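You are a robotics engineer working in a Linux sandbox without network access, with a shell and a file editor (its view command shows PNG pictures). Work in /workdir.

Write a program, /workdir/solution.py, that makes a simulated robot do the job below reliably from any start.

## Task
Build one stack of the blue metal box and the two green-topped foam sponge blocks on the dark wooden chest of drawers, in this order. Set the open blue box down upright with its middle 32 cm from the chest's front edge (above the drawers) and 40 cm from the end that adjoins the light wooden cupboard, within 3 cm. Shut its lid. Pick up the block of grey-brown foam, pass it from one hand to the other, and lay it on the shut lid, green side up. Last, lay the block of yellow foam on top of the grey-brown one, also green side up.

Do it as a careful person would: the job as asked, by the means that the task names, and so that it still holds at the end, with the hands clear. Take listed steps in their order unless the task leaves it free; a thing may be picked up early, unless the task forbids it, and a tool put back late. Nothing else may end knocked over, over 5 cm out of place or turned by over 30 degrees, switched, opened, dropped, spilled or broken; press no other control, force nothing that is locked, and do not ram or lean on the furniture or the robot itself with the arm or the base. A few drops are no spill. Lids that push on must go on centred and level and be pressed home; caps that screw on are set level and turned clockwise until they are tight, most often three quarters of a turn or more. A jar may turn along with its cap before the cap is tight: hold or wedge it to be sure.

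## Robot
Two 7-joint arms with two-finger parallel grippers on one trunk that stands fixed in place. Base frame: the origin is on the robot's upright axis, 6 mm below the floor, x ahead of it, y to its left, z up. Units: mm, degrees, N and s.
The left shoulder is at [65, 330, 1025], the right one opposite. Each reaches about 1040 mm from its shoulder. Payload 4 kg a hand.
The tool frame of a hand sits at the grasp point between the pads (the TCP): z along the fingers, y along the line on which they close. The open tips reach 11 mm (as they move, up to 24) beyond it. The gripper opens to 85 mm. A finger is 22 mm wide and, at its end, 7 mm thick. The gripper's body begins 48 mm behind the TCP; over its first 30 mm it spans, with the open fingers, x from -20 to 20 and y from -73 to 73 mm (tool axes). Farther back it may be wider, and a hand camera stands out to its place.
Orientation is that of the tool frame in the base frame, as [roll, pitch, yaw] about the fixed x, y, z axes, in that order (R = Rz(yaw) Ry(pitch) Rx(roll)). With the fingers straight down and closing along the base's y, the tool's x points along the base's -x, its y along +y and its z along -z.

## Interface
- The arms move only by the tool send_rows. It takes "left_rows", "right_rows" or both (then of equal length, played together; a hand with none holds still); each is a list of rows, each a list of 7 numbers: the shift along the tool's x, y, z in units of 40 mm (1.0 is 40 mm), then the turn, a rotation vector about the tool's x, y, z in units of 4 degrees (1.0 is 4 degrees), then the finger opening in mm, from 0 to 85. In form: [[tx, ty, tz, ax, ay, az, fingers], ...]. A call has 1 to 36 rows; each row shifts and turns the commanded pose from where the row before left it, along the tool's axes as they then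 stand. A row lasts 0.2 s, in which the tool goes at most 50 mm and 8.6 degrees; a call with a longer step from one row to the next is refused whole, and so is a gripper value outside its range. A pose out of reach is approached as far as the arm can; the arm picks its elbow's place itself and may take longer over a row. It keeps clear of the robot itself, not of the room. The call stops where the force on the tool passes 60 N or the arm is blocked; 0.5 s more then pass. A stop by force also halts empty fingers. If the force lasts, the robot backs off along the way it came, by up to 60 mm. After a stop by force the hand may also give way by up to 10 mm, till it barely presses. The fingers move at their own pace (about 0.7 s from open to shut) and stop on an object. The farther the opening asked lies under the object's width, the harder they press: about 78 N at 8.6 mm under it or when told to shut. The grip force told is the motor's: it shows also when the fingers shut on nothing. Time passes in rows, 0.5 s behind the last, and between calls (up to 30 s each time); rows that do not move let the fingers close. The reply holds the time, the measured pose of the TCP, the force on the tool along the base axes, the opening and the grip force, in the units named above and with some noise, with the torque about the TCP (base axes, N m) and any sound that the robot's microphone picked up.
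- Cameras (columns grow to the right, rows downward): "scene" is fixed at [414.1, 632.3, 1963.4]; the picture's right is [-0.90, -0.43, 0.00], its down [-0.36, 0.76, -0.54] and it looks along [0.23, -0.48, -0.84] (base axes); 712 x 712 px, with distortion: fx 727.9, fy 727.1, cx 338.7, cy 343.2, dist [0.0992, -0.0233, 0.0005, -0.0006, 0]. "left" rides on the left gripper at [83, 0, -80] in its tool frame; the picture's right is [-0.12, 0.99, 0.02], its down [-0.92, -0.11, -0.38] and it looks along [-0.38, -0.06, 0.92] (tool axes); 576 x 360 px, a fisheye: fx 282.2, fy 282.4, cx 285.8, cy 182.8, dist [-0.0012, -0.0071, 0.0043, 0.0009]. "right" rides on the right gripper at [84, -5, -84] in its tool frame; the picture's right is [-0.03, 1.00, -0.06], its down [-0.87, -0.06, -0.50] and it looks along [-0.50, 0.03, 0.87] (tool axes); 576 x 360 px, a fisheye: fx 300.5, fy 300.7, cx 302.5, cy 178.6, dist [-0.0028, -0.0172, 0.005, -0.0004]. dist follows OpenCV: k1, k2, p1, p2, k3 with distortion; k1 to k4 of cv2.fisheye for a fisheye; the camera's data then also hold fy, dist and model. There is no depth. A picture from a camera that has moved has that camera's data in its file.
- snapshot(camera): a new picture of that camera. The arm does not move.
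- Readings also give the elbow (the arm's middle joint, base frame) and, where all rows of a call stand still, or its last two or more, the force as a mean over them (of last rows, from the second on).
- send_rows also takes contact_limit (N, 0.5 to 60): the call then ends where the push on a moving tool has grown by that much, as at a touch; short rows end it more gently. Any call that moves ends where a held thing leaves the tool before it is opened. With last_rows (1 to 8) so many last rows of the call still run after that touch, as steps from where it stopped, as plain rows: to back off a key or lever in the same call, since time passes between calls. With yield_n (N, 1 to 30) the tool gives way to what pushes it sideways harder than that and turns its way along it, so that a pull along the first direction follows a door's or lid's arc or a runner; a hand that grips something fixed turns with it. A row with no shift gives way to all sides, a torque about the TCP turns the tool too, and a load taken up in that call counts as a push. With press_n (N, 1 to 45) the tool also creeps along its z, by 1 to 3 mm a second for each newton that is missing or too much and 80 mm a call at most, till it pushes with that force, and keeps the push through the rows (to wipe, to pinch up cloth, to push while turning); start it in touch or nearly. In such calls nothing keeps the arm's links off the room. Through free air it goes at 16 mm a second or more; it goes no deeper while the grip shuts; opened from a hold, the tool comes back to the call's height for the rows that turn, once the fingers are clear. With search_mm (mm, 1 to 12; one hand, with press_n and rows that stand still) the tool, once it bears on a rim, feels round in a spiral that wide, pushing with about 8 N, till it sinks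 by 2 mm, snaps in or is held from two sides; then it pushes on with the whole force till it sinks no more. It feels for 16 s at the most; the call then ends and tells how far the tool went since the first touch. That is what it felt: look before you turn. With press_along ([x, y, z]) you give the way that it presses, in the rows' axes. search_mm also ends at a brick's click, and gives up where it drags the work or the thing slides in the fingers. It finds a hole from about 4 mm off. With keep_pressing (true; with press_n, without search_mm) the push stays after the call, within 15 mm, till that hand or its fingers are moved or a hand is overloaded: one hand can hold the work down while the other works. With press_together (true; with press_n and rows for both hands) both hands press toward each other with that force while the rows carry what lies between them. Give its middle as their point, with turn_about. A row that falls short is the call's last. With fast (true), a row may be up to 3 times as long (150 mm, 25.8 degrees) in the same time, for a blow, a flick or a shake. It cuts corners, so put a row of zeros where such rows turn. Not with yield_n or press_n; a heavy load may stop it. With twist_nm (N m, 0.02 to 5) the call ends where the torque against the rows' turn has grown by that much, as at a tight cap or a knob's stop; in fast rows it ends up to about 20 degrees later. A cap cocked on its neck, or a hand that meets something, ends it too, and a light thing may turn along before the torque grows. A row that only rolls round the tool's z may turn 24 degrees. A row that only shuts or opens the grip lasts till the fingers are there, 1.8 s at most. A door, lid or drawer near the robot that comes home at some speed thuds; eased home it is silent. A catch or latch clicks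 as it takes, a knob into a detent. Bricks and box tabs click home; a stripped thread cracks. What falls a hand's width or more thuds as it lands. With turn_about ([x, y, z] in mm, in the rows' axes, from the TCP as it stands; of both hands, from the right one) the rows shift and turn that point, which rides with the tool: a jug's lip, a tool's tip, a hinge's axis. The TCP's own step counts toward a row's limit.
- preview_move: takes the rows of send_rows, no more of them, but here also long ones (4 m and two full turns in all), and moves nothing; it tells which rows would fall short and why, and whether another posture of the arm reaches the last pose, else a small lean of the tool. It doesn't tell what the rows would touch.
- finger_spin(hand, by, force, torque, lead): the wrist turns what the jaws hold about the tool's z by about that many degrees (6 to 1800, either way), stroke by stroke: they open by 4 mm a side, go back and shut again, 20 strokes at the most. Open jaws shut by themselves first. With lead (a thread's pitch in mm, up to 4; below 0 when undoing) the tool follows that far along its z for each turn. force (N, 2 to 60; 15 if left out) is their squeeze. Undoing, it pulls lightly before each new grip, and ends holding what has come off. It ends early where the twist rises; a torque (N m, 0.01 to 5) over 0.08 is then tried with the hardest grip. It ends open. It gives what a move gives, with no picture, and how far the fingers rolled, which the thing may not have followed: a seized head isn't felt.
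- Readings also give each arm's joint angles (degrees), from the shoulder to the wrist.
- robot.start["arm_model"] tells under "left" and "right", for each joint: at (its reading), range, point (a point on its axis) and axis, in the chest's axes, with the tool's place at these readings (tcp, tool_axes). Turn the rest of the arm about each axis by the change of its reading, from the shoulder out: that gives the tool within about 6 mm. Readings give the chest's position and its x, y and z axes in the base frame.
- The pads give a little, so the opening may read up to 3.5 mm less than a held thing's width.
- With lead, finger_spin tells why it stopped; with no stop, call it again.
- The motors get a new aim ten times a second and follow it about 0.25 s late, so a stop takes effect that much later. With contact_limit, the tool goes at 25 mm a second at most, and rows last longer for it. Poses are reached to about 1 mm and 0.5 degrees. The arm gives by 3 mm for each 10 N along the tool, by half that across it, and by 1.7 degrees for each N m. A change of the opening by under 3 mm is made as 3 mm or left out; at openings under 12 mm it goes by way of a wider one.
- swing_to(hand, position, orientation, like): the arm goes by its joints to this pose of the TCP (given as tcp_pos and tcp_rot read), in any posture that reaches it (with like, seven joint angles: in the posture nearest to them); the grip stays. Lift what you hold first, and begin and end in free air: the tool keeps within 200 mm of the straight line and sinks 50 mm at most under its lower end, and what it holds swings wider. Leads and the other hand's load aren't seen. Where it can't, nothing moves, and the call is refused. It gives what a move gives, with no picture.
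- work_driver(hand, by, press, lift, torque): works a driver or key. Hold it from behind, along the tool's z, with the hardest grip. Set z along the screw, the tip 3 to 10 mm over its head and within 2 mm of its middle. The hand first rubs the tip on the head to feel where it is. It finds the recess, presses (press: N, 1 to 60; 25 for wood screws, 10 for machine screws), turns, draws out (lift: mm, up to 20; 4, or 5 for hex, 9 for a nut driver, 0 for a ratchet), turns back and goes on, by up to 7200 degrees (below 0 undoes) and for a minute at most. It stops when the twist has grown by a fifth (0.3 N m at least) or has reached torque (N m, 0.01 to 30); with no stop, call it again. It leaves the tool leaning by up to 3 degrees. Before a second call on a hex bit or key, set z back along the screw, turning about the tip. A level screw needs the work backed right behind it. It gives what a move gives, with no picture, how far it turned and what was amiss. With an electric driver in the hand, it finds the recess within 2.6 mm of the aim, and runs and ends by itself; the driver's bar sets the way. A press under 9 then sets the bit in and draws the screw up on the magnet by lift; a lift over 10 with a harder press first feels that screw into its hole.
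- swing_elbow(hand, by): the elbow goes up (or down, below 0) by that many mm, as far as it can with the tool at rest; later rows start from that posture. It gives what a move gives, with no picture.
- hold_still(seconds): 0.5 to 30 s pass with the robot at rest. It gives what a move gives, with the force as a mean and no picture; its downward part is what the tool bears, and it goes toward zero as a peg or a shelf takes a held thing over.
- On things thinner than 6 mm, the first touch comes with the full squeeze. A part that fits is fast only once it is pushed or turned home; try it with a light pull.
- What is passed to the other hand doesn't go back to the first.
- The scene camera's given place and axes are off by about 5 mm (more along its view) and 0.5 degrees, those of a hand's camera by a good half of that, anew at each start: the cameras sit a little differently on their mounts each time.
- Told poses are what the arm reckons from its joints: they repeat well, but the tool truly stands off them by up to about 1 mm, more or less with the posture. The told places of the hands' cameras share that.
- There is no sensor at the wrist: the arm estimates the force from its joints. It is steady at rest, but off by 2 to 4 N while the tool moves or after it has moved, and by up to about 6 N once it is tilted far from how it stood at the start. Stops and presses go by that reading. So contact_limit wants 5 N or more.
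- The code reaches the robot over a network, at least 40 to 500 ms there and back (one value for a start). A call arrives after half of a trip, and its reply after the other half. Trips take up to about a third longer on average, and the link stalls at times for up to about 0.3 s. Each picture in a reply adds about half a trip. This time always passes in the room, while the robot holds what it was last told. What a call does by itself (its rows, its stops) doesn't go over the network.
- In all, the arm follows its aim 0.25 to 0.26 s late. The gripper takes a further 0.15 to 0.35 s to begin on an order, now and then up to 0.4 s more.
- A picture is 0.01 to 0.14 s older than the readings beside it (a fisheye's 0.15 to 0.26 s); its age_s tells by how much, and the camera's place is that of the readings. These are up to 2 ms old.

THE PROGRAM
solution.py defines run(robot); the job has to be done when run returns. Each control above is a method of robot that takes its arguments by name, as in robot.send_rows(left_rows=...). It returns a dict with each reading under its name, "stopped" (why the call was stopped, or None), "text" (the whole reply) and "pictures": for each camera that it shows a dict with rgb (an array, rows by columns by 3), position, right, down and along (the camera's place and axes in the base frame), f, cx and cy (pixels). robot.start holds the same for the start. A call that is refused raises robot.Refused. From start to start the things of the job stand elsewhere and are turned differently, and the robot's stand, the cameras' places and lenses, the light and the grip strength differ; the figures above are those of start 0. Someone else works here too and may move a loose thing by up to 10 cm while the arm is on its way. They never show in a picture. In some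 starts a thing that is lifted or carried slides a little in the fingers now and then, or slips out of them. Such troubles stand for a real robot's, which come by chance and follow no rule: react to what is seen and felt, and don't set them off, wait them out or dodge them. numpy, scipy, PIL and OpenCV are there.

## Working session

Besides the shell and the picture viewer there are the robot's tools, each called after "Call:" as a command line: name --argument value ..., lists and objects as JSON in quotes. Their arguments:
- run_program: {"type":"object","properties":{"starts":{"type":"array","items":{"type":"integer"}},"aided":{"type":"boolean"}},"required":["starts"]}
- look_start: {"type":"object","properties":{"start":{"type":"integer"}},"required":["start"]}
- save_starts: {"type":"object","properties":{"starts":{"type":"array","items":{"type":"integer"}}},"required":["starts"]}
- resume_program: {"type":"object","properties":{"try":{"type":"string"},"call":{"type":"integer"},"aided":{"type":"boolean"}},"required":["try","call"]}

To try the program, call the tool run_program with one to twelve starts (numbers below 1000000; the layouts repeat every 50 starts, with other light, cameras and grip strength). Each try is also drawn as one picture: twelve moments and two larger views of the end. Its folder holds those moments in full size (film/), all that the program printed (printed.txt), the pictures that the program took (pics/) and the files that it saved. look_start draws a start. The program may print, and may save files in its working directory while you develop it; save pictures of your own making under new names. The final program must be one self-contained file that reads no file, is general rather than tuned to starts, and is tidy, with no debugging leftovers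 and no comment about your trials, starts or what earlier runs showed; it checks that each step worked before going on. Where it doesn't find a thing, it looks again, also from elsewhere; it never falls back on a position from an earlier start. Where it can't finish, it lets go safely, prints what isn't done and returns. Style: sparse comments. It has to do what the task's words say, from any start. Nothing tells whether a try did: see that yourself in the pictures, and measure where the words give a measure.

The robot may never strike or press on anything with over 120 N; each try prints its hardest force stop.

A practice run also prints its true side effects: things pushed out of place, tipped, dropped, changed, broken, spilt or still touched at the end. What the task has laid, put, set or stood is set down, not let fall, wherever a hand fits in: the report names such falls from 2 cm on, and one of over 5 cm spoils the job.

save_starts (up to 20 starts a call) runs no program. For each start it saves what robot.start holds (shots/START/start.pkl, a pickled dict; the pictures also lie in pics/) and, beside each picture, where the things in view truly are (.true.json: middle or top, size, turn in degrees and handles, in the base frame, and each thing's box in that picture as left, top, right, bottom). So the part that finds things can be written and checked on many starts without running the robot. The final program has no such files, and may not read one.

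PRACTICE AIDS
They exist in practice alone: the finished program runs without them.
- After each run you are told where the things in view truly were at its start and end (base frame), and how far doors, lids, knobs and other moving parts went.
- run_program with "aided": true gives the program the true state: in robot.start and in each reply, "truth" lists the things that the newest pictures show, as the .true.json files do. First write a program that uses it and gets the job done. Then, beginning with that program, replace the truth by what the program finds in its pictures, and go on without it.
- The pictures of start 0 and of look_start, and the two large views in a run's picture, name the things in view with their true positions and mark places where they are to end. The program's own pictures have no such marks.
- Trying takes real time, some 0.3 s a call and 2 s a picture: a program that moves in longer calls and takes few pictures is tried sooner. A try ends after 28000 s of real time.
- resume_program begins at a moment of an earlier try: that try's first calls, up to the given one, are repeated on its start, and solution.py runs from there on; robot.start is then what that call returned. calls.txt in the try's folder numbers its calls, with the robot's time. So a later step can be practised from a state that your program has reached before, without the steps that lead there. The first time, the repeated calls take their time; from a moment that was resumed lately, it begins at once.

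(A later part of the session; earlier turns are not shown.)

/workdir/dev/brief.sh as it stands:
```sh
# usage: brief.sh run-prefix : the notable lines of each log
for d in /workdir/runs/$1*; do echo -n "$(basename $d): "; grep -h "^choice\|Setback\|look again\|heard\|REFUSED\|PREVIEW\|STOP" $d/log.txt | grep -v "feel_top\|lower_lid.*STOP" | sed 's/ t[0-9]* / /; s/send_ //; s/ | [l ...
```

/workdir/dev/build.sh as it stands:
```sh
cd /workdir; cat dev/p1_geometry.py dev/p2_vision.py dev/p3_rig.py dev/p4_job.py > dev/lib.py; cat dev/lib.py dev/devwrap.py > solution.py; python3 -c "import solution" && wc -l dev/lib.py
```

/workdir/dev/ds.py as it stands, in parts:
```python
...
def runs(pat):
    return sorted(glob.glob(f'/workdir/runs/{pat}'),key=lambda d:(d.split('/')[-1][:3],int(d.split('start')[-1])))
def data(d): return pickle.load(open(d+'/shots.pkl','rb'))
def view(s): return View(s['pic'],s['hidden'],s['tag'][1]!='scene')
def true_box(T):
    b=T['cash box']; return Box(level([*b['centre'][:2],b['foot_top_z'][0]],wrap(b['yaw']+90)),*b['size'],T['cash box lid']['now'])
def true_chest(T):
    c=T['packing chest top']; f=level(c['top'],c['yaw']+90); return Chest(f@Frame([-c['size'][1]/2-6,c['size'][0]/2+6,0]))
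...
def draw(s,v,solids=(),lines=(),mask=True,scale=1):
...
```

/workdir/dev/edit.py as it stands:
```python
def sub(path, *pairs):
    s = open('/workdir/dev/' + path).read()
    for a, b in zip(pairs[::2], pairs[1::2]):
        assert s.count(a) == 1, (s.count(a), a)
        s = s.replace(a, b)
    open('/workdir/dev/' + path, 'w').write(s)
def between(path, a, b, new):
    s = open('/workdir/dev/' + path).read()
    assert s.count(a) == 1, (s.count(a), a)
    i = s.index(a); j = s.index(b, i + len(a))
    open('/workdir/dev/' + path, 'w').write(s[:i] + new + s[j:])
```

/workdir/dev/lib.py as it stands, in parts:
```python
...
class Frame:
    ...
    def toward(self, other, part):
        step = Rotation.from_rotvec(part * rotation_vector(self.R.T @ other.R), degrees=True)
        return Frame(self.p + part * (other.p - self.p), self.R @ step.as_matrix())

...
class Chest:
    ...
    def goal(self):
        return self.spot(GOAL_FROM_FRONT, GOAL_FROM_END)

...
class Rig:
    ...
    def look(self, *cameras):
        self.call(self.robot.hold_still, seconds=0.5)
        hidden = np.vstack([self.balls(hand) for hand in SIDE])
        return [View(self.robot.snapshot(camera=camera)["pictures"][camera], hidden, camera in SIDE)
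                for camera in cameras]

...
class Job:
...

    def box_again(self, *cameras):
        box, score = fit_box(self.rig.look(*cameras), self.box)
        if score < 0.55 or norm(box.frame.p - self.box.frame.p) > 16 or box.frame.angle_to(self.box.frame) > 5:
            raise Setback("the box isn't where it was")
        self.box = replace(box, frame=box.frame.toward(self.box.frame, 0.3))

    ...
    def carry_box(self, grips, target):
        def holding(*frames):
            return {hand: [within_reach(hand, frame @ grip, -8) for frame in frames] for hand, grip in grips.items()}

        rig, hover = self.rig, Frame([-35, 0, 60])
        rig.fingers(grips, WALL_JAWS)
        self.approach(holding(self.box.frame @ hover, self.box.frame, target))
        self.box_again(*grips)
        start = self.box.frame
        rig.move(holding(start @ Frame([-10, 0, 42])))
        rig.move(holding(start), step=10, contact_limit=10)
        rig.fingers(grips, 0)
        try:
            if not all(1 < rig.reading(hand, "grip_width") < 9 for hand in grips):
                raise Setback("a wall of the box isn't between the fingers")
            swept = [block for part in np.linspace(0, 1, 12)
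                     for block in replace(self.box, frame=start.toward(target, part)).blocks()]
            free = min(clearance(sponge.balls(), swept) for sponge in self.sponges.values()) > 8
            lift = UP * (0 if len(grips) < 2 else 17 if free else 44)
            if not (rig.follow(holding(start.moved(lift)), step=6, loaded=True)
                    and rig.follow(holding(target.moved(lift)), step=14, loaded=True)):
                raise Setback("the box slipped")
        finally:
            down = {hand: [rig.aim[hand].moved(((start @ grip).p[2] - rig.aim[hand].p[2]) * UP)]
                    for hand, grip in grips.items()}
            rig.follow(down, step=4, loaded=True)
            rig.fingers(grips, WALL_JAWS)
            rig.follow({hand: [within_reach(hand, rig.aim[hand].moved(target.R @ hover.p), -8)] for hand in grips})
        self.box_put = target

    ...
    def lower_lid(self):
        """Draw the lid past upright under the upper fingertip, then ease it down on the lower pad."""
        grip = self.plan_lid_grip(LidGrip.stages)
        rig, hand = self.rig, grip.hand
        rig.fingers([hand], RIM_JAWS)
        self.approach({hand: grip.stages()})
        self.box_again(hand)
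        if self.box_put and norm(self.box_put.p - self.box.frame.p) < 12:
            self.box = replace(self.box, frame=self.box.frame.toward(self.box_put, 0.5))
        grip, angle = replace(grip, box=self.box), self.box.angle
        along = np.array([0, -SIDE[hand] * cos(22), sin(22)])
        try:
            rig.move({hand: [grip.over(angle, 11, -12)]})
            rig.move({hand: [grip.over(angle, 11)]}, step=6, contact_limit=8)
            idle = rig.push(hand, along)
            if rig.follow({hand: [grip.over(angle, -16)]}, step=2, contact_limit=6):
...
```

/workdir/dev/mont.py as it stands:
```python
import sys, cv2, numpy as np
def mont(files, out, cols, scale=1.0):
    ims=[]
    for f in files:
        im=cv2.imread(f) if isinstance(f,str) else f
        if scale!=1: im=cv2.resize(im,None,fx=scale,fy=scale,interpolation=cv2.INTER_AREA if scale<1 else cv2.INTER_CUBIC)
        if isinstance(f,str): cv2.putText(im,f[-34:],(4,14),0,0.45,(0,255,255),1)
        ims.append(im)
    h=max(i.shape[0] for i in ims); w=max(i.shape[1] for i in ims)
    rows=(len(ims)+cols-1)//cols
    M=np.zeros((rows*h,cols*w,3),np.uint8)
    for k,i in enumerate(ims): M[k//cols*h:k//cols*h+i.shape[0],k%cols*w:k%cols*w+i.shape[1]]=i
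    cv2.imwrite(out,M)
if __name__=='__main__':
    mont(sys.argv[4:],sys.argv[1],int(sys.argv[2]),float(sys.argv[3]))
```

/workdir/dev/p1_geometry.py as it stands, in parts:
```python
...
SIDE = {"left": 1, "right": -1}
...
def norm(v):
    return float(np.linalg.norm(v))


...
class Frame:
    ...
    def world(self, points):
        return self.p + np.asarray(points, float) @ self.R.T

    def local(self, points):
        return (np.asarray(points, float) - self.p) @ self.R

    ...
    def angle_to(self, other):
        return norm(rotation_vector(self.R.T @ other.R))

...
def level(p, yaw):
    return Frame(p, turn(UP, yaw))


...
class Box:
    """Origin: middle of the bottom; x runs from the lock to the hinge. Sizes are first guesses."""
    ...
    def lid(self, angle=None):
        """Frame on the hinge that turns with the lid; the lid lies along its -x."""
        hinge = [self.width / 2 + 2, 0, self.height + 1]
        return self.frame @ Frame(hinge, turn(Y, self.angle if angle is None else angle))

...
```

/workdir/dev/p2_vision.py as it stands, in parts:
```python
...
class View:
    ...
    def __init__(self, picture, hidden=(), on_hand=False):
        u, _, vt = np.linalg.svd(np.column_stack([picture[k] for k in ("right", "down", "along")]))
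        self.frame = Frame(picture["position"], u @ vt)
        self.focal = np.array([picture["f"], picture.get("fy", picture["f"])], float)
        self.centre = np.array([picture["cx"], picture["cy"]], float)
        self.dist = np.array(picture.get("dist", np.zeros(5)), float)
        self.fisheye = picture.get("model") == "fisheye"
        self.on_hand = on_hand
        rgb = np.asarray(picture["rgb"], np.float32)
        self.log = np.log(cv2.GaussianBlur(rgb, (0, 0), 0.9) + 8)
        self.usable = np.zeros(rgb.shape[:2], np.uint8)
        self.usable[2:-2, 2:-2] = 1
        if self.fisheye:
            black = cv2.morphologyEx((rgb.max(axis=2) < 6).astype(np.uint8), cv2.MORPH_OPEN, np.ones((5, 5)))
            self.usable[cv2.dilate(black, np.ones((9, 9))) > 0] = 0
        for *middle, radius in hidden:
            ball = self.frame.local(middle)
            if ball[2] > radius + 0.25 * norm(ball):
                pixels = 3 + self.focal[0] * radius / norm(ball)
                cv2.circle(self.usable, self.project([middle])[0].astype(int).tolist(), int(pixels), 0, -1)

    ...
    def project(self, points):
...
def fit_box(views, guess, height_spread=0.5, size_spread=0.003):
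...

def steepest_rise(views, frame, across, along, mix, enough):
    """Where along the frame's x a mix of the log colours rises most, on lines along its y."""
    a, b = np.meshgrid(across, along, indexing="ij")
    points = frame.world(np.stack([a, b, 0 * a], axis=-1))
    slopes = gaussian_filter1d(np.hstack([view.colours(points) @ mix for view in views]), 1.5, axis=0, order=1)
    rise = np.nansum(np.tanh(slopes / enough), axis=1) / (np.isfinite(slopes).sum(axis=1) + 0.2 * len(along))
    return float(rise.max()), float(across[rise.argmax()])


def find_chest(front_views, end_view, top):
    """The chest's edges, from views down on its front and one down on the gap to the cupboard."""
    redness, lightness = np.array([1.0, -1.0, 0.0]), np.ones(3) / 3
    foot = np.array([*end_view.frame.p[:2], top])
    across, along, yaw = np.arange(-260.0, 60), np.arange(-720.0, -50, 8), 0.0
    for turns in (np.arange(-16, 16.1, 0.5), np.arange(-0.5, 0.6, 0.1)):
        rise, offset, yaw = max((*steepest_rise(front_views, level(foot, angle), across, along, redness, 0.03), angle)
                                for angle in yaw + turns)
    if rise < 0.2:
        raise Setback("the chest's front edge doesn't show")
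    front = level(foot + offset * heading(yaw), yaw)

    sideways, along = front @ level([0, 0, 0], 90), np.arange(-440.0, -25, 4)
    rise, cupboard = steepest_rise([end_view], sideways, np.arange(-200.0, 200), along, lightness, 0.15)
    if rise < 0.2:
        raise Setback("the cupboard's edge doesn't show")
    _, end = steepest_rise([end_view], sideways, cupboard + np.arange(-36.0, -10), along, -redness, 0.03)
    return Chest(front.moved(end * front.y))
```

Call:
run_program --starts '[59,67,69,70,71,72,74,76,77,78,79,80]' --aided true

```text
start 59: the program ran to its end; ended at 318 s after 119 calls; force stops 0; side effects: none; picture: runs/018_start59/film.png
truly, at the start (base frame, mm): cash box middle [777.0, 215.0, 882.0], turned -91.0 degrees; packing chest top top [789.0, -81.0, 855.0], turned -91.0 degrees; cash box lid middle [907.0, 213.0, 990.0], turned to 105.0 degrees (shut 0.0, open 105.0); grimy old sponge middle [590.0, -271.0, 871.0]; sponge middle [598.0, 348.0, 871.0]
truly, at the end (base frame, mm): cash box middle [849.0, 2.0, 882.0], turned -90.0 degrees; packing chest top top [789.0, -81.0, 855.0], turned -91.0 degrees; cash box lid middle [847.0, 2.0, 932.0], turned to -0.0 degrees (shut 0.0, open 105.0); grimy old sponge middle [829.0, 5.0, 960.0]; sponge middle [826.0, 5.0, 992.0]; desk fan vanes middle [824.0, -383.0, 1135.0], turned to 0.0 degrees (shut 0.0, open 180.0)
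truly, parts that move: cash box lid turns from 0 (shut) to 105 (open) degrees: 105 at the start, -0 to 105 on the way, -0 at the end; desk fan vanes turns from 0 (shut) to 180 (open) degrees: 0 at the start, 0 to 0 on the way, 0 at the end; cash box lock turns from 0 (shut) to 90 (open) degrees: -0 at the start, -0 to -0 on the way, -0 at the end; desk fan speed dial turns from 0 (shut) to 120 (open) degrees: 0 at the start, 0 to 0 on the way, 0 at the end; top left packing chest drawer slides from 0 (shut) to 413 (open) mm: 0 at the start, 0 to 0 on the way, 0 at the end; second left packing chest drawer slides from 0 (shut) to 413 (open) mm: 0 at the start, 0 to 0 on the way, 0 at the end; top right packing chest drawer slides from 0 (shut) to 413 (open) mm: 0 at the start, 0 to 0 on the way, 0 at the end; second right packing chest drawer slides from 0 (shut) to 413 (open) mm: 0 at the start, 0 to 0 on the way, 0 at the end
Done: the stack stands at its place.

start 67: the program ran to its end; ended at 247 s after 119 calls; force stops 0; side effects: none; picture: runs/018_start67/film.png
truly, at the start (base frame, mm): cash box middle [756.0, 97.0, 879.0], turned -83.0 degrees; packing chest top top [758.0, -226.0, 853.0], turned -92.0 degrees; cash box lid middle [881.0, 113.0, 985.0], turned to 105.0 degrees (shut 0.0, open 105.0); grimy old sponge middle [631.0, -281.0, 869.0]; sponge middle [597.0, -59.0, 869.0]
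truly, at the end (base frame, mm): cash box middle [825.0, -153.0, 880.0], turned -93.0 degrees; packing chest top top [758.0, -226.0, 853.0], turned -92.0 degrees; cash box lid middle [822.0, -153.0, 928.0], turned to -0.0 degrees (shut 0.0, open 105.0); grimy old sponge middle [799.0, -147.0, 955.0]; sponge middle [800.0, -143.0, 987.0]
truly, parts that move: cash box lid turns from 0 (shut) to 105 (open) degrees: 105 at the start, -0 to 105 on the way, -0 at the end; cash box lock turns from 0 (shut) to 90 (open) degrees: -0 at the start, -0 to -0 on the way, -0 at the end; desk fan vanes turns from 0 (shut) to 180 (open) degrees: 0 at the start, 0 to 0 on the way, 0 at the end; desk fan speed dial turns from 0 (shut) to 120 (open) degrees: 0 at the start, 0 to 0 on the way, 0 at the end; top left packing chest drawer slides from 0 (shut) to 406 (open) mm: 0 at the start, 0 to 0 on the way, 0 at the end; top right packing chest drawer slides from 0 (shut) to 406 (open) mm: 0 at the start, 0 to 0 on the way, 0 at the end; second right packing chest drawer slides from 0 (shut) to 406 (open) mm: 0 at the start, 0 to 0 on the way, 0 at the end; second left packing chest drawer slides from 0 (shut) to 406 (open) mm: 0 at the start, 0 to 0 on the way, 0 at the end
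Done: the stack stands at its place.

start 69: the program ran to its end; ended at 254 s after 119 calls; force stops 0; side effects: none; picture: runs/018_start69/film.png
truly, at the start (base frame, mm): cash box middle [712.0, 257.0, 879.0], turned -97.0 degrees; packing chest top top [764.0, -58.0, 853.0], turned -84.0 degrees; cash box lid middle [838.0, 242.0, 984.0], turned to 105.0 degrees (shut 0.0, open 105.0); grimy old sponge middle [631.0, -322.0, 869.0]; sponge middle [510.0, 289.0, 869.0]; small brass cash box key middle [613.0, 270.0, 885.0], turned -7.0 degrees
truly, at the end (base frame, mm): cash box middle [822.0, 18.0, 879.0], turned -84.0 degrees; packing chest top top [764.0, -58.0, 853.0], turned -84.0 degrees; cash box lid middle [819.0, 18.0, 927.0], turned to -0.0 degrees (shut 0.0, open 105.0); grimy old sponge middle [799.0, 18.0, 954.0]; sponge middle [798.0, 23.0, 986.0]
truly, parts that move: cash box lid turns from 0 (shut) to 105 (open) degrees: 105 at the start, -0 to 105 on the way, -0 at the end; desk fan vanes turns from 0 (shut) to 180 (open) degrees: 0 at the start, 0 to 0 on the way, 0 at the end; cash box lock turns from 0 (shut) to 90 (open) degrees: -0 at the start, -0 to -0 on the way, -0 at the end; desk fan speed dial turns from 0 (shut) to 120 (open) degrees: 0 at the start, 0 to 0 on the way, 0 at the end; top left packing chest drawer slides from 0 (shut) to 405 (open) mm: 0 at the start, 0 to 0 on the way, 0 at the end; top right packing chest drawer slides from 0 (shut) to 405 (open) mm: 0 at the start, 0 to 0 on the way, 0 at the end; second left packing chest drawer slides from 0 (shut) to 405 (open) mm: 0 at the start, 0 to 0 on the way, 0 at the end; second right packing chest drawer slides from 0 (shut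) to 405 (open) mm: 0 at the start, 0 to 0 on the way, 0 at the end
Done: the stack stands at its place.

start 70: the program ran to its end; ended at 396 s after 194 calls; force stops 0; side effects: none; picture: runs/018_start70/film.png
truly, at the start (base frame, mm): cash box middle [766.0, 166.0, 874.0], turned -89.0 degrees; packing chest top top [775.0, -171.0, 849.0], turned -89.0 degrees; cash box lid middle [892.0, 169.0, 980.0], turned to 105.0 degrees (shut 0.0, open 105.0); grimy old sponge middle [638.0, -416.0, 865.0]; sponge middle [546.0, 22.0, 865.0]
truly, at the end (base frame, mm): cash box middle [842.0, -96.0, 874.0], turned -88.0 degrees; packing chest top top [775.0, -171.0, 849.0], turned -89.0 degrees; cash box lid middle [840.0, -96.0, 923.0], turned to -0.0 degrees (shut 0.0, open 105.0); grimy old sponge middle [830.0, -98.0, 950.0]; sponge middle [826.0, -101.0, 982.0]; desk fan vanes middle [822.0, -465.0, 1122.0], turned to 0.0 degrees (shut 0.0, open 180.0)
truly, parts that move: cash box lid turns from 0 (shut) to 105 (open) degrees: 105 at the start, -0 to 105 on the way, -0 at the end; cash box lock turns from 0 (shut) to 90 (open) degrees: -0 at the start, -0 to -0 on the way, -0 at the end; desk fan vanes turns from 0 (shut) to 180 (open) degrees: 0 at the start, 0 to 0 on the way, 0 at the end; desk fan speed dial turns from 0 (shut) to 120 (open) degrees: 0 at the start, 0 to 0 on the way, 0 at the end; top right packing chest drawer slides from 0 (shut) to 405 (open) mm: 0 at the start, 0 to 0 on the way, 0 at the end; top left packing chest drawer slides from 0 (shut) to 405 (open) mm: 0 at the start, 0 to 0 on the way, 0 at the end; second right packing chest drawer slides from 0 (shut) to 405 (open) mm: 0 at the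 start, 0 to 0 on the way, 0 at the end; second left packing chest drawer slides from 0 (shut) to 405 (open) mm: 0 at the start, 0 to 0 on the way, 0 at the end
Setback: the chest's front edge doesn't show
Setback: the chest's front edge doesn't show
Done: the stack stands at its place.

start 71: the program ran to its end; ended at 364 s after 172 calls; force stops 0; side effects: none; picture: runs/018_start71/film.png
truly, at the start (base frame, mm): cash box middle [867.0, 75.0, 869.0], turned -88.0 degrees; packing chest top top [813.0, -236.0, 842.0], turned -94.0 degrees; cash box lid middle [995.0, 78.0, 975.0], turned to 105.0 degrees (shut 0.0, open 105.0); grimy old sponge middle [601.0, -269.0, 858.0]; sponge middle [631.0, 130.0, 858.0]
truly, at the end (base frame, mm): cash box middle [882.0, -167.0, 869.0], turned -93.0 degrees; packing chest top top [813.0, -236.0, 842.0], turned -94.0 degrees; cash box lid middle [880.0, -167.0, 919.0], turned to -0.0 degrees (shut 0.0, open 105.0); grimy old sponge middle [601.0, -269.0, 858.0]; sponge middle [631.0, 130.0, 858.0]
truly, parts that move: cash box lid turns from 0 (shut) to 105 (open) degrees: 105 at the start, -0 to 105 on the way, -0 at the end; cash box lock turns from 0 (shut) to 90 (open) degrees: 0 at the start, 0 to 0 on the way, -0 at the end; desk fan vanes turns from 0 (shut) to 180 (open) degrees: 0 at the start, 0 to 0 on the way, 0 at the end; desk fan speed dial turns from 0 (shut) to 120 (open) degrees: 0 at the start, 0 to 0 on the way, 0 at the end; top left packing chest drawer slides from 0 (shut) to 407 (open) mm: 0 at the start, 0 to 0 on the way, 0 at the end; top right packing chest drawer slides from 0 (shut) to 407 (open) mm: 0 at the start, 0 to 0 on the way, 0 at the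 end; second left packing chest drawer slides from 0 (shut) to 407 (open) mm: 0 at the start, 0 to 0 on the way, 0 at the end; second right packing chest drawer slides from 0 (shut) to 407 (open) mm: 0 at the start, 0 to 0 on the way, 0 at the end
Setback: the box isn't where it was
Setback: the box isn't where it was
Setback: the box isn't where it was
Setback: the box isn't where it was
Setback: the box isn't where it was
Setback: the box isn't where it was
Setback: the box isn't where it was
Setback: the box isn't where it was
Setback: the box isn't where it was
Not done: the grey-brown sponge isn't passed over and laid on the lid; the yellow sponge isn't laid on the grey-brown one.

start 72: the program ran to its end; ended at 266 s after 120 calls; force stops 0; side effects: none; picture: runs/018_start72/film.png
truly, at the start (base frame, mm): cash box middle [737.0, 158.0, 906.0], turned -72.0 degrees; packing chest top top [783.0, -130.0, 879.0], turned -89.0 degrees; cash box lid middle [862.0, 199.0, 1014.0], turned to 105.0 degrees (shut 0.0, open 105.0); grimy old sponge middle [567.0, -468.0, 895.0]; sponge middle [569.0, 88.0, 895.0]
truly, at the end (base frame, mm): cash box middle [837.0, -38.0, 906.0], turned -89.0 degrees; packing chest top top [783.0, -130.0, 879.0], turned -89.0 degrees; cash box lid middle [834.0, -38.0, 956.0], turned to -0.0 degrees (shut 0.0, open 105.0); grimy old sponge middle [814.0, -38.0, 984.0]; sponge middle [815.0, -39.0, 1018.0]
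truly, parts that move: cash box lid turns from 0 (shut) to 105 (open) degrees: 105 at the start, -0 to 105 on the way, -0 at the end; cash box lock turns from 0 (shut) to 90 (open) degrees: 0 at the start, 0 to 0 on the way, -0 at the end; desk fan vanes turns from 0 (shut) to 180 (open) degrees: 0 at the start, 0 to 0 on the way, 0 at the end; desk fan speed dial turns from 0 (shut) to 120 (open) degrees: 0 at the start, 0 to 0 on the way, 0 at the end; top left packing chest drawer slides from 0 (shut) to 421 (open) mm: 0 at the start, 0 to 0 on the way, 0 at the end; second left packing chest drawer slides from 0 (shut) to 421 (open) mm: 0 at the start, 0 to 0 on the way, 0 at the end; top right packing chest drawer slides from 0 (shut) to 421 (open) mm: 0 at the start, 0 to 0 on the way, 0 at the end; second right packing chest drawer slides from 0 (shut) to 421 (open) mm: 0 at the start, 0 to 0 on the way, 0 at the end
Done: the stack stands at its place.

start 74: the program ran to its end; ended at 246 s after 119 calls; force stops 0; side effects: none; picture: runs/018_start74/film.png
truly, at the start (base frame, mm): cash box middle [776.0, 233.0, 886.0], turned -91.0 degrees; packing chest top top [824.0, -65.0, 860.0], turned -83.0 degrees; cash box lid middle [907.0, 232.0, 995.0], turned to 105.0 degrees (shut 0.0, open 105.0); grimy old sponge middle [680.0, -36.0, 877.0]; sponge middle [569.0, 137.0, 877.0]
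truly, at the end (base frame, mm): cash box middle [877.0, 24.0, 886.0], turned -82.0 degrees; packing chest top top [824.0, -65.0, 860.0], turned -83.0 degrees; cash box lid middle [875.0, 24.0, 936.0], turned to -0.0 degrees (shut 0.0, open 105.0); grimy old sponge middle [860.0, 24.0, 963.0]; sponge middle [849.0, 25.0, 994.0]
truly, parts that move: cash box lid turns from 0 (shut) to 105 (open) degrees: 105 at the start, -0 to 105 on the way, -0 at the end; cash box lock turns from 0 (shut) to 90 (open) degrees: -0 at the start, -0 to -0 on the way, -0 at the end; desk fan vanes turns from 0 (shut) to 180 (open) degrees: 0 at the start, 0 to 0 on the way, 0 at the end; desk fan speed dial turns from 0 (shut) to 120 (open) degrees: 0 at the start, 0 to 0 on the way, 0 at the end; top left packing chest drawer slides from 0 (shut) to 413 (open) mm: 0 at the start, 0 to 0 on the way, 0 at the end; second left packing chest drawer slides from 0 (shut) to 413 (open) mm: 0 at the start, 0 to 0 on the way, 0 at the end; top right packing chest drawer slides from 0 (shut) to 413 (open) mm: 0 at the start, 0 to 0 on the way, 0 at the end; second right packing chest drawer slides from 0 (shut) to 413 (open) mm: 0 at the start, 0 to 0 on the way, 0 at the end
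Done: the stack stands at its place.

start 76: the program ran to its end; ended at 261 s after 119 calls; force stops 0; side effects: none; picture: runs/018_start76/film.png
truly, at the start (base frame, mm): cash box middle [818.0, 143.0, 876.0], turned -83.0 degrees; packing chest top top [831.0, -169.0, 850.0], turned -89.0 degrees; cash box lid middle [945.0, 158.0, 983.0], turned to 105.0 degrees (shut 0.0, open 105.0); grimy old sponge middle [647.0, -365.0, 866.0]; sponge middle [640.0, -33.0, 866.0]
truly, at the end (base frame, mm): cash box middle [897.0, -96.0, 876.0], turned -89.0 degrees; packing chest top top [831.0, -169.0, 850.0], turned -89.0 degrees; cash box lid middle [895.0, -96.0, 925.0], turned to -0.0 degrees (shut 0.0, open 105.0); grimy old sponge middle [873.0, -95.0, 952.0]; sponge middle [873.0, -93.0, 984.0]
truly, parts that move: cash box lid turns from 0 (shut) to 105 (open) degrees: 105 at the start, -0 to 105 on the way, -0 at the end; cash box lock turns from 0 (shut) to 90 (open) degrees: -0 at the start, -0 to -0 on the way, -0 at the end; desk fan vanes turns from 0 (shut) to 180 (open) degrees: 0 at the start, 0 to 0 on the way, 0 at the end; desk fan speed dial turns from 0 (shut) to 120 (open) degrees: 0 at the start, 0 to 0 on the way, 0 at the end; top right packing chest drawer slides from 0 (shut) to 405 (open) mm: 0 at the start, 0 to 0 on the way, 0 at the end; top left packing chest drawer slides from 0 (shut) to 405 (open) mm: 0 at the start, 0 to 0 on the way, 0 at the end; second left packing chest drawer slides from 0 (shut) to 405 (open) mm: 0 at the start, 0 to 0 on the way, 0 at the end; second right packing chest drawer slides from 0 (shut) to 405 (open) mm: 0 at the start, 0 to 0 on the way, 0 at the end
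Done: the stack stands at its place.

start 77: the program ran to its end; ended at 277 s after 131 calls; force stops 0; side effects: none; picture: runs/018_start77/film.png
truly, at the start (base frame, mm): cash box middle [803.0, 69.0, 888.0], turned -96.0 degrees; packing chest top top [789.0, -250.0, 861.0], turned -95.0 degrees; cash box lid middle [932.0, 55.0, 996.0], turned to 105.0 degrees (shut 0.0, open 105.0); grimy old sponge middle [646.0, -132.0, 878.0]; sponge middle [588.0, 59.0, 878.0]
truly, at the end (base frame, mm): cash box middle [859.0, -178.0, 888.0], turned -95.0 degrees; packing chest top top [789.0, -250.0, 861.0], turned -95.0 degrees; cash box lid middle [856.0, -178.0, 937.0], turned to -0.0 degrees (shut 0.0, open 105.0); grimy old sponge middle [834.0, -183.0, 965.0]; sponge middle [826.0, -178.0, 996.0]
truly, parts that move: cash box lid turns from 0 (shut) to 105 (open) degrees: 105 at the start, -0 to 105 on the way, -0 at the end; cash box lock turns from 0 (shut) to 90 (open) degrees: 0 at the start, 0 to 0 on the way, -0 at the end; desk fan vanes turns from 0 (shut) to 180 (open) degrees: 0 at the start, 0 to 0 on the way, 0 at the end; desk fan speed dial turns from 0 (shut) to 120 (open) degrees: 0 at the start, 0 to 0 on the way, 0 at the end; top left packing chest drawer slides from 0 (shut) to 413 (open) mm: 0 at the start, 0 to 0 on the way, 0 at the end; top right packing chest drawer slides from 0 (shut) to 413 (open) mm: 0 at the start, 0 to 0 on the way, 0 at the end; second left packing chest drawer slides from 0 (shut) to 413 (open) mm: -0 at the start, -0 to -0 on the way, -0 at the end
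Setback: the box isn't where it was
Done: the stack stands at its place.

start 78: the program ran to its end; ended at 248 s after 119 calls; force stops 0; side effects: none; picture: runs/018_start78/film.png
truly, at the start (base frame, mm): cash box middle [783.0, 206.0, 880.0], turned -78.0 degrees; packing chest top top [809.0, -93.0, 853.0], turned -84.0 degrees; cash box lid middle [906.0, 232.0, 984.0], turned to 105.0 degrees (shut 0.0, open 105.0); grimy old sponge middle [601.0, -277.0, 869.0]; sponge middle [604.0, 91.0, 869.0]
truly, at the end (base frame, mm): cash box middle [868.0, -10.0, 880.0], turned -83.0 degrees; packing chest top top [809.0, -93.0, 853.0], turned -84.0 degrees; cash box lid middle [866.0, -11.0, 929.0], turned to -0.0 degrees (shut 0.0, open 105.0); grimy old sponge middle [847.0, -5.0, 956.0]; sponge middle [853.0, -1.0, 989.0]
truly, parts that move: cash box lid turns from 0 (shut) to 105 (open) degrees: 105 at the start, -0 to 105 on the way, -0 at the end; cash box lock turns from 0 (shut) to 90 (open) degrees: -0 at the start, -0 to -0 on the way, -0 at the end; desk fan vanes turns from 0 (shut) to 180 (open) degrees: -0 at the start, -0 to -0 on the way, -0 at the end; desk fan speed dial turns from 0 (shut) to 120 (open) degrees: 0 at the start, 0 to 0 on the way, 0 at the end; top right packing chest drawer slides from 0 (shut) to 406 (open) mm: 0 at the start, 0 to 0 on the way, 0 at the end; second right packing chest drawer slides from 0 (shut) to 406 (open) mm: 0 at the start, 0 to 0 on the way, 0 at the end; top left packing chest drawer slides from 0 (shut) to 406 (open) mm: 0 at the start, 0 to 0 on the way, 0 at the end; second left packing chest drawer slides from 0 (shut) to 406 (open) mm: 0 at the start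, 0 to 0 on the way, 0 at the end
Done: the stack stands at its place.

start 79: the program ran to its end; ended at 256 s after 119 calls; force stops 0; side effects: none; picture: runs/018_start79/film.png
truly, at the start (base frame, mm): cash box middle [782.0, 121.0, 888.0], turned -91.0 degrees; packing chest top top [779.0, -173.0, 862.0], turned -94.0 degrees; cash box lid middle [912.0, 119.0, 996.0], turned to 105.0 degrees (shut 0.0, open 105.0); grimy old sponge middle [573.0, -101.0, 879.0]; sponge middle [608.0, 57.0, 879.0]
truly, at the end (base frame, mm): cash box middle [851.0, -94.0, 888.0], turned -94.0 degrees; packing chest top top [779.0, -173.0, 862.0], turned -94.0 degrees; cash box lid middle [848.0, -94.0, 938.0], turned to -0.0 degrees (shut 0.0, open 105.0); grimy old sponge middle [830.0, -91.0, 965.0]; sponge middle [827.0, -93.0, 997.0]; desk fan vanes middle [806.0, -480.0, 1126.0], turned to 0.0 degrees (shut 0.0, open 180.0)
truly, parts that move: cash box lid turns from 0 (shut) to 105 (open) degrees: 105 at the start, -0 to 105 on the way, -0 at the end; cash box lock turns from 0 (shut) to 90 (open) degrees: -0 at the start, -0 to -0 on the way, -0 at the end; desk fan vanes turns from 0 (shut) to 180 (open) degrees: 0 at the start, 0 to 0 on the way, 0 at the end; desk fan speed dial turns from 0 (shut) to 120 (open) degrees: 0 at the start, 0 to 0 on the way, 0 at the end; top left packing chest drawer slides from 0 (shut) to 413 (open) mm: 0 at the start, 0 to 0 on the way, 0 at the end; top right packing chest drawer slides from 0 (shut) to 413 (open) mm: 0 at the start, 0 to 0 on the way, 0 at the end; second left packing chest drawer slides from 0 (shut) to 413 (open) mm: 0 at the start, 0 to 0 on the way, 0 at the end
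Done: the stack stands at its place.

start 80: the program ran to its end; ended at 256 s after 119 calls; force stops 0; side effects: none; picture: runs/018_start80/film.png
truly, at the start (base frame, mm): cash box middle [819.0, 73.0, 909.0], turned -93.0 degrees; packing chest top top [787.0, -239.0, 883.0], turned -91.0 degrees; cash box lid middle [953.0, 66.0, 1020.0], turned to 105.0 degrees (shut 0.0, open 105.0); grimy old sponge middle [653.0, -168.0, 899.0]; sponge middle [648.0, -15.0, 899.0]
truly, at the end (base frame, mm): cash box middle [851.0, -151.0, 909.0], turned -91.0 degrees; packing chest top top [787.0, -239.0, 883.0], turned -91.0 degrees; cash box lid middle [848.0, -151.0, 959.0], turned to -0.0 degrees (shut 0.0, open 105.0); grimy old sponge middle [837.0, -154.0, 988.0]; sponge middle [829.0, -157.0, 1020.0]
truly, parts that move: cash box lid turns from 0 (shut) to 105 (open) degrees: 105 at the start, -0 to 105 on the way, -0 at the end; cash box lock turns from 0 (shut) to 90 (open) degrees: -0 at the start, -0 to -0 on the way, -0 at the end; desk fan vanes turns from 0 (shut) to 180 (open) degrees: 0 at the start, 0 to 0 on the way, 0 at the end; desk fan speed dial turns from 0 (shut) to 120 (open) degrees: 0 at the start, 0 to 0 on the way, 0 at the end; top left packing chest drawer slides from 0 (shut) to 420 (open) mm: 0 at the start, 0 to 0 on the way, 0 at the end; top right packing chest drawer slides from 0 (shut) to 420 (open) mm: 0 at the start, 0 to 0 on the way, 0 at the end; second left packing chest drawer slides from 0 (shut) to 420 (open) mm: 0 at the start, 0 to 0 on the way, 0 at the end
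Done: the stack stands at its place.
```

```bash
cd /workdir; sh dev/brief.sh 018 | grep "t70\|t77\|t72" | cut -c1-420; grep "^fitbox\|^survey" runs/018_start71/log.txt | cut -c1-130 | head -22; grep -B1 "^Setback" runs/018_start77/log.txt; cd dev; python3 - <<'E'
from ds import *
def blobs(s,col='blue'):
    v=view(s); im=draw(s,v)
    for b in getattr(v,col):
        for p in v.project(v.frame.p+500*b.outline): cv2.circle(im,(int(p[0]),int(p[1])),1,(0,255,255),-1)
    return im
S=[s for s in data('/workdir/runs/018_start71')['shots'] if s['tag'][0]>58]
S2=[s for s in data('/workdir/runs/018_start70')['shots'] if 'measure' in s['tag'][2]]
mont([blobs(s) for s in S[:2]+S2[:2]],'/workdir/view/s71.png',2)
E
cat >> ds.py <<'E'
def blobs(s,col='blue',solids=()):
    v=view(s); im=draw(s,v,solids)
    for b in getattr(v,col):
        for p in v.project(v.frame.p+500*b.outline): cv2.circle(im,(int(p[0]),int(p[1])),1,(0,0,255),-1)
    return im
E
```

```text
018_start70: look again measure_chest the chest's front edge doesn't show;look again measure_chest the chest's front edge doesn't show;look again measure_chest the chest's front edge doesn't show;Setback: the chest's front edge doesn't show;look again measure_chest the chest's front edge doesn't show;look again measure_chest the chest's front edge doesn't show;look again measure_chest the chest's front edge doesn't s
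018_start72: [57] click;grey right t-20 51>91;[75] swing_to approach<pass_grey REFUSED it found no way there; nothing moved {'hand': 'left', 'position': [595.6204000513968, 55.;yellow right 104>3; min fits: 0.19 0.42  / 0.84
018_start77: Setback: the box isn't where it was;[69] click;grey left -28>-95;yellow right 68>-5; min fits: 0.00 0.00  / 0.86
fitbox 0.88 [  1.1  -4.9 -25.8] 105
fitbox 0.88 [-1.7 -3.  -0. ] 103
survey: box err 244.3 angle 103.1 left 4 | goal [ 0.   0.4 -0. ] box [-3.4  0.9 -0.1] true off [-31.8 241.5] lid 105.0 g [3 3 0] y
fitbox 0.95 [ 3.1 -0.1  0.2] 105
fitbox 0.00 [0. 0. 0.] 105
fitbox 0.84 [-29.4   0.3   0. ] 105
fitbox 0.81 [-39.3  -0.9   0. ] 105
fitbox 0.81 [-70.2   1.1   0. ] 105
fitbox 0.46 [-75.2   2.1   0. ] -4
fitbox 0.85 [-47.8   0.1   0. ] 105
fitbox 0.85 [-59.5  -3.6   0. ] 105
fitbox 0.85 [-37.6 -24.9   0.1] 105
fitbox 0.84 [-48.5 -28.7   0.1] 105
fitbox 0.84 [-72.5  -0.9   0. ] 105
fitbox 0.81 [-82.1  -3.1   0. ] 105
fitbox 0.82 [-50.8 -15.1   0. ] 105
fitbox 0.81 [-61.6 -16.3   0. ] 105
fitbox 0.85 [-37.7  24.    0. ] 105
fitbox 0.84 [-49.5  20.4   0. ] 105
fitbox 0.81 [-69.9   1.1   0. ] 105
fitbox 0.80 [-82.6   0.3  -0. ] 101
fitbox 0.85 [-52.2  13.4   0. ] 105
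fitbox 0.53 [ 6.7 -3.   0.6] 105
Setback: the box isn't where it was
```

View /workdir/view/s71.png

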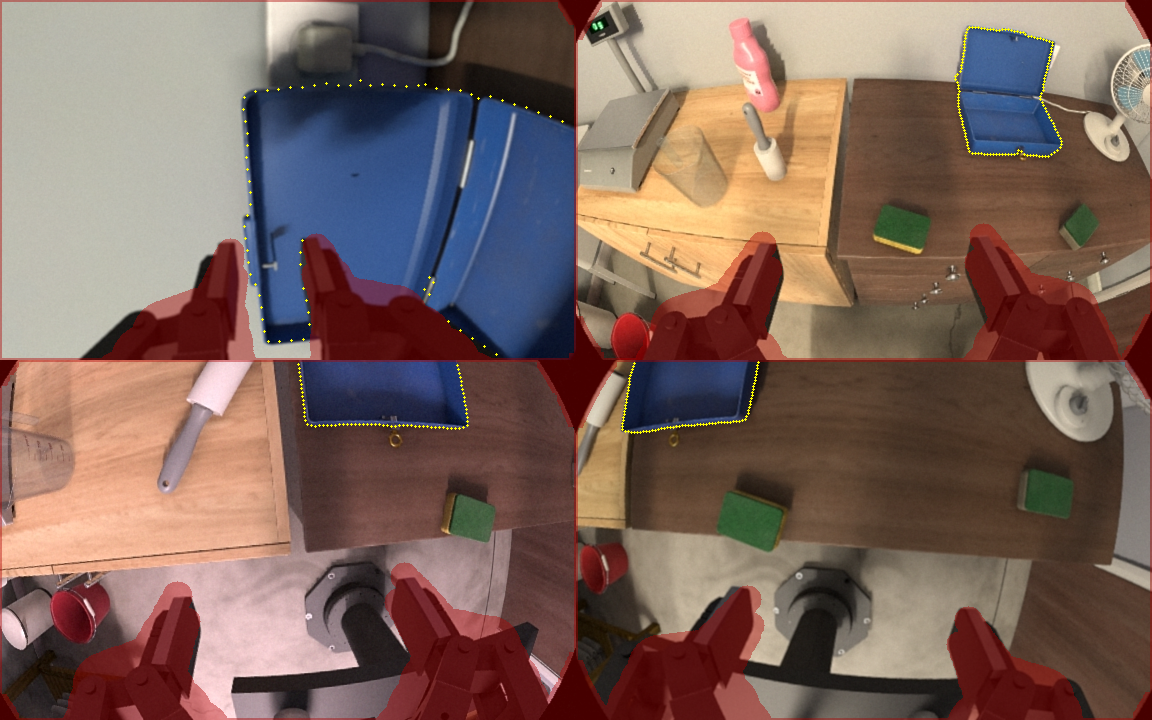

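```bash
cd /workdir/dev && cat > t8.py <<'E'
from ds import *
rows=[]
for d in runs('014*')+runs('015*')+runs('017*')+runs('018*'):
    D=data(d); S=[s for s in D['shots'] if 'measure_chest' in s['tag'][2]]
    c=true_chest(S[-1]['truth']); V=[view(s) for s in S[:2]]
    foot=np.array([*V[0].frame.p[:2],c.top]); f=level(foot,c.frame.yaw); true=-c.frame.local(foot)[0]
    along=np.arange(-720.,-50,8); o=[]
    for mix,en in ((np.array([1.,-1,0]),0.03),(-np.ones(3)/3,0.08),(np.array([1.,-1,0])-0.1,0.05),(np.array([1.,-1,0])-0.2,0.07)):
        r,x=steepest_rise(V,f,np.arange(-260.,60),along,mix,en)
        r2=max(steepest_rise(V,f,a,along,mix,en)[0] for a in (np.arange(-300.,true-8),np.arange(true+8,100)))
        o+=[r,r2,x-true]
    rows.append(o)
rows=np.array(rows); np.set_printoptions(precision=2)
print('min',rows.min(0)); print('mean',rows.mean(0)); print('max',rows.max(0))
E
python3 t8.py; cat > t9.py <<'E'
from ds import *
import re
rows=[]
for d in runs('014*')+runs('015*')+runs('017*')+runs('018*'):
    D=data(d); Sh=D['shots']; k=[i for i,s in enumerate(Sh) if s['tag'][2].startswith('box_again<lower')][0]
    M=[s for s in Sh if 'measure_chest' in s['tag'][2]][-2:]; tb0=true_box(M[-1]['truth'])
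    model,_=fit_box([view(s) for s in M],Box(tb0.frame),size_spread=0.03)
    tb=true_box(Sh[k-1]['truth']); model=replace(model,frame=tb.frame,angle=105.)
    sv=[view(s) for s in Sh[k-3:k] if 'survey' in s['tag'][2] and s['tag'][1]!='scene']; h=Sh[k]['tag'][1]
    b1,s1=fit_box(sv,model); own=view(Sh[k]); idle=sv[h=='left']
    b2,s2=fit_box([own],b1); b3,s3=fit_box([own,idle],b1)
    rim=lambda b:tb.frame.local(b.lid().world([-b.width-2,62*SIDE[h],0]))
    rows.append([model.length/tb.length*100-100,s1,s2,s3,*[(rim(b)-rim(tb))[0] for b in (b1,b2,b3)],*[(rim(b)-rim(tb))[2] for b in (b1,b2,b3)],norm(b2.frame.p-b1.frame.p),norm(b3.frame.p-b1.frame.p),b2.frame.angle_to(b1.frame),b3.frame.angle_to(b1.frame),b1.angle,b2.angle,b3.angle])
rows=np.array(rows); np.set_printoptions(precision=2)
print('size | score x3 | rim x x3 | rim z x3| shift x2 | turn x2 | angle x3')
print('min',rows.min(0)); print('mean',rows.mean(0)); print('max',rows.max(0)); print('sd',rows.std(0))
E
python3 t9.py; sed -i 's/pixels = 3 + self.focal\[0\] \* radius \/ norm(ball)/pixels = 3 + self.focal[0] * (radius + 2.5) \/ norm(ball)/' p2_vision.py; sh build.sh; python3 t9.py
```

```text
min [ 0.12  0.04 -1.77  0.15  0.07 -1.77  0.12  0.06 -1.77  0.14  0.06 -1.77]
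mean [0.38 0.11 2.67 0.32 0.14 4.11 0.37 0.12 3.64 0.36 0.13 3.79]
max [0.61 0.38 7.42 0.55 0.39 9.91 0.6  0.41 8.91 0.6  0.42 8.91]
size | score x3 | rim x x3 | rim z x3| shift x2 | turn x2 | angle x3
min [ -0.83   0.77   0.47   0.62 -13.23 -17.35  -7.34  -3.28  -2.02  -1.95   1.5    0.48   0.03   0.01 104.99 100.06 104.21]
mean [  0.04   0.84   0.74   0.79  -4.45  -2.54  -0.94  -0.6    0.57   0.32   6.39   5.35   0.74   0.51 105.   104.34 104.97]
max [  1.09   0.9    0.87   0.87   2.35   4.71   3.95   3.34   4.33   2.61  16.89  12.21   2.     1.13 105.   105.   105.  ]
sd [0.52 0.03 0.09 0.05 3.73 4.72 2.38 1.62 1.79 1.19 3.36 2.56 0.56 0.31 0.   1.14 0.13]
1285 dev/lib.py
size | score x3 | rim x x3 | rim z x3| shift x2 | turn x2 | angle x3
min [ -0.82   0.77   0.57   0.62 -13.32 -17.85  -4.97  -3.29  -2.26  -1.01   1.21   0.61   0.01   0.07 105.    99.26 104.02]
mean [  0.04   0.84   0.82   0.83  -4.32  -3.32  -1.15  -0.56   0.69   0.34   6.33   5.33   0.76   0.53 105.   104.11 104.97]
max [  1.09   0.9    0.9    0.89   3.65   3.54   3.46   3.34   4.43   2.78  25.17  12.94   2.33   1.22 105.   105.   105.  ]
sd [0.52 0.03 0.07 0.05 3.86 4.73 2.07 1.65 1.82 1.12 4.28 2.37 0.6  0.31 0.   1.47 0.17]
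```

```bash
cd /workdir/dev && python3 - <<'E'
from edit import *
between('p2_vision.py','def steepest_rise(','def find_chest(','''def steepest_rise(views, frame, across, along, cues):
    """Where along the frame's x the cues (mixes of the log colours) rise most, on lines along its y."""
    a, b = np.meshgrid(across, along, indexing="ij")
    points = frame.world(np.stack([a, b, 0 * a], axis=-1))
    colours = np.hstack([view.colours(points) for view in views])
    slopes = np.tanh(gaussian_filter1d(colours @ np.transpose(cues), 1.5, axis=0, order=1)).mean(axis=2)
    rise = np.nansum(slopes, axis=1) / (np.isfinite(slopes).sum(axis=1) + 0.2 * len(along))
    return float(rise.max()), float(across[rise.argmax()])


''')
sub('p2_vision.py','np.array([1.0, -1.0, 0.0]), np.ones(3) / 3','np.array([33.0, -33.0, 0.0]), np.full(3, 2.2)',
'''        rise, offset, yaw = max((*steepest_rise(front_views, level(foot, angle), across, along, redness, 0.03), angle)
                                for angle in yaw + turns)
    if rise < 0.2:''','''        rise, offset, yaw = max((*steepest_rise(front_views, level(foot, angle), across, along, dark_wood), angle)
                                for angle in yaw + turns)
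    if rise < 0.15:''','''    foot = np.array([*end_view''','''    dark_wood = [redness, -2 * lightness]
    foot = np.array([*end_view''','along, lightness, 0.15)','along, [lightness])','along, -redness, 0.03)','along, [-redness])')
sub('p4_job.py','''        self.box_again(hand)
''','''        self.box_again()
''','self.box_again(*grips)','self.box_again()','def box_again(self, *cameras):','def box_again(self):','fit_box(self.rig.look(*cameras), self.box)','fit_box(self.rig.look(*SIDE), self.box)','score < 0.55 or norm(box.frame.p - self.box.frame.p) > 16','score < 0.5 or norm(box.frame.p - self.box.frame.p) > 20','box.frame.toward(self.box.frame, 0.3)','box.frame.toward(self.box.frame, 0.2)')
E
sh build.sh; cat > t8.py <<'E'
from ds import *
import lib
rows=[]; f0=lib.steepest_rise; log=[]
def spy(*a): r=f0(*a); log.append(r); return r
lib.steepest_rise=spy
for d in sum((runs(p+'*') for p in sys.argv[1:]),[]):
    D=data(d); S=[s for s in D['shots'] if 'measure_chest' in s['tag'][2]]
    c=true_chest(S[-1]['truth']); V=[view(s) for s in S[:2]]; log.clear()
    e=find_chest(V,view(S[-2]),c.top)
    foot=np.array([*view(S[-2]).frame.p[:2],c.top]); x=-e.frame.local(foot)[0]
    r2=max(f0(V,level(foot,e.frame.yaw),a,np.arange(-720.,-50,8),[[33,-33,0],[-4.4]*3])[0] for a in (np.arange(-300.,x-8),np.arange(x+8,100)))
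    rows.append([max(l[0] for l in log[:-2]),r2,log[-2][0],log[-1][0],log[-2][1]-log[-1][1],*(c.frame.local(e.goal.p)-[320,-400,0])[:2]])
rows=np.array(rows); np.set_printoptions(precision=2)
print('front rival cupboard end gap goalx goaly');print('min',rows.min(0)); print('mean',rows.mean(0)); print('max',rows.max(0))
E
python3 t8.py 014 015 017 018
```

```text
1287 dev/lib.py
front rival cupboard end gap goalx goaly
min [ 0.16  0.06  0.32  0.36 16.   -1.38 -3.87]
mean [ 0.36  0.09  0.53  0.45 18.79  3.64  1.76]
max [ 0.59  0.14  0.6   0.52 22.    8.79  7.79]
```

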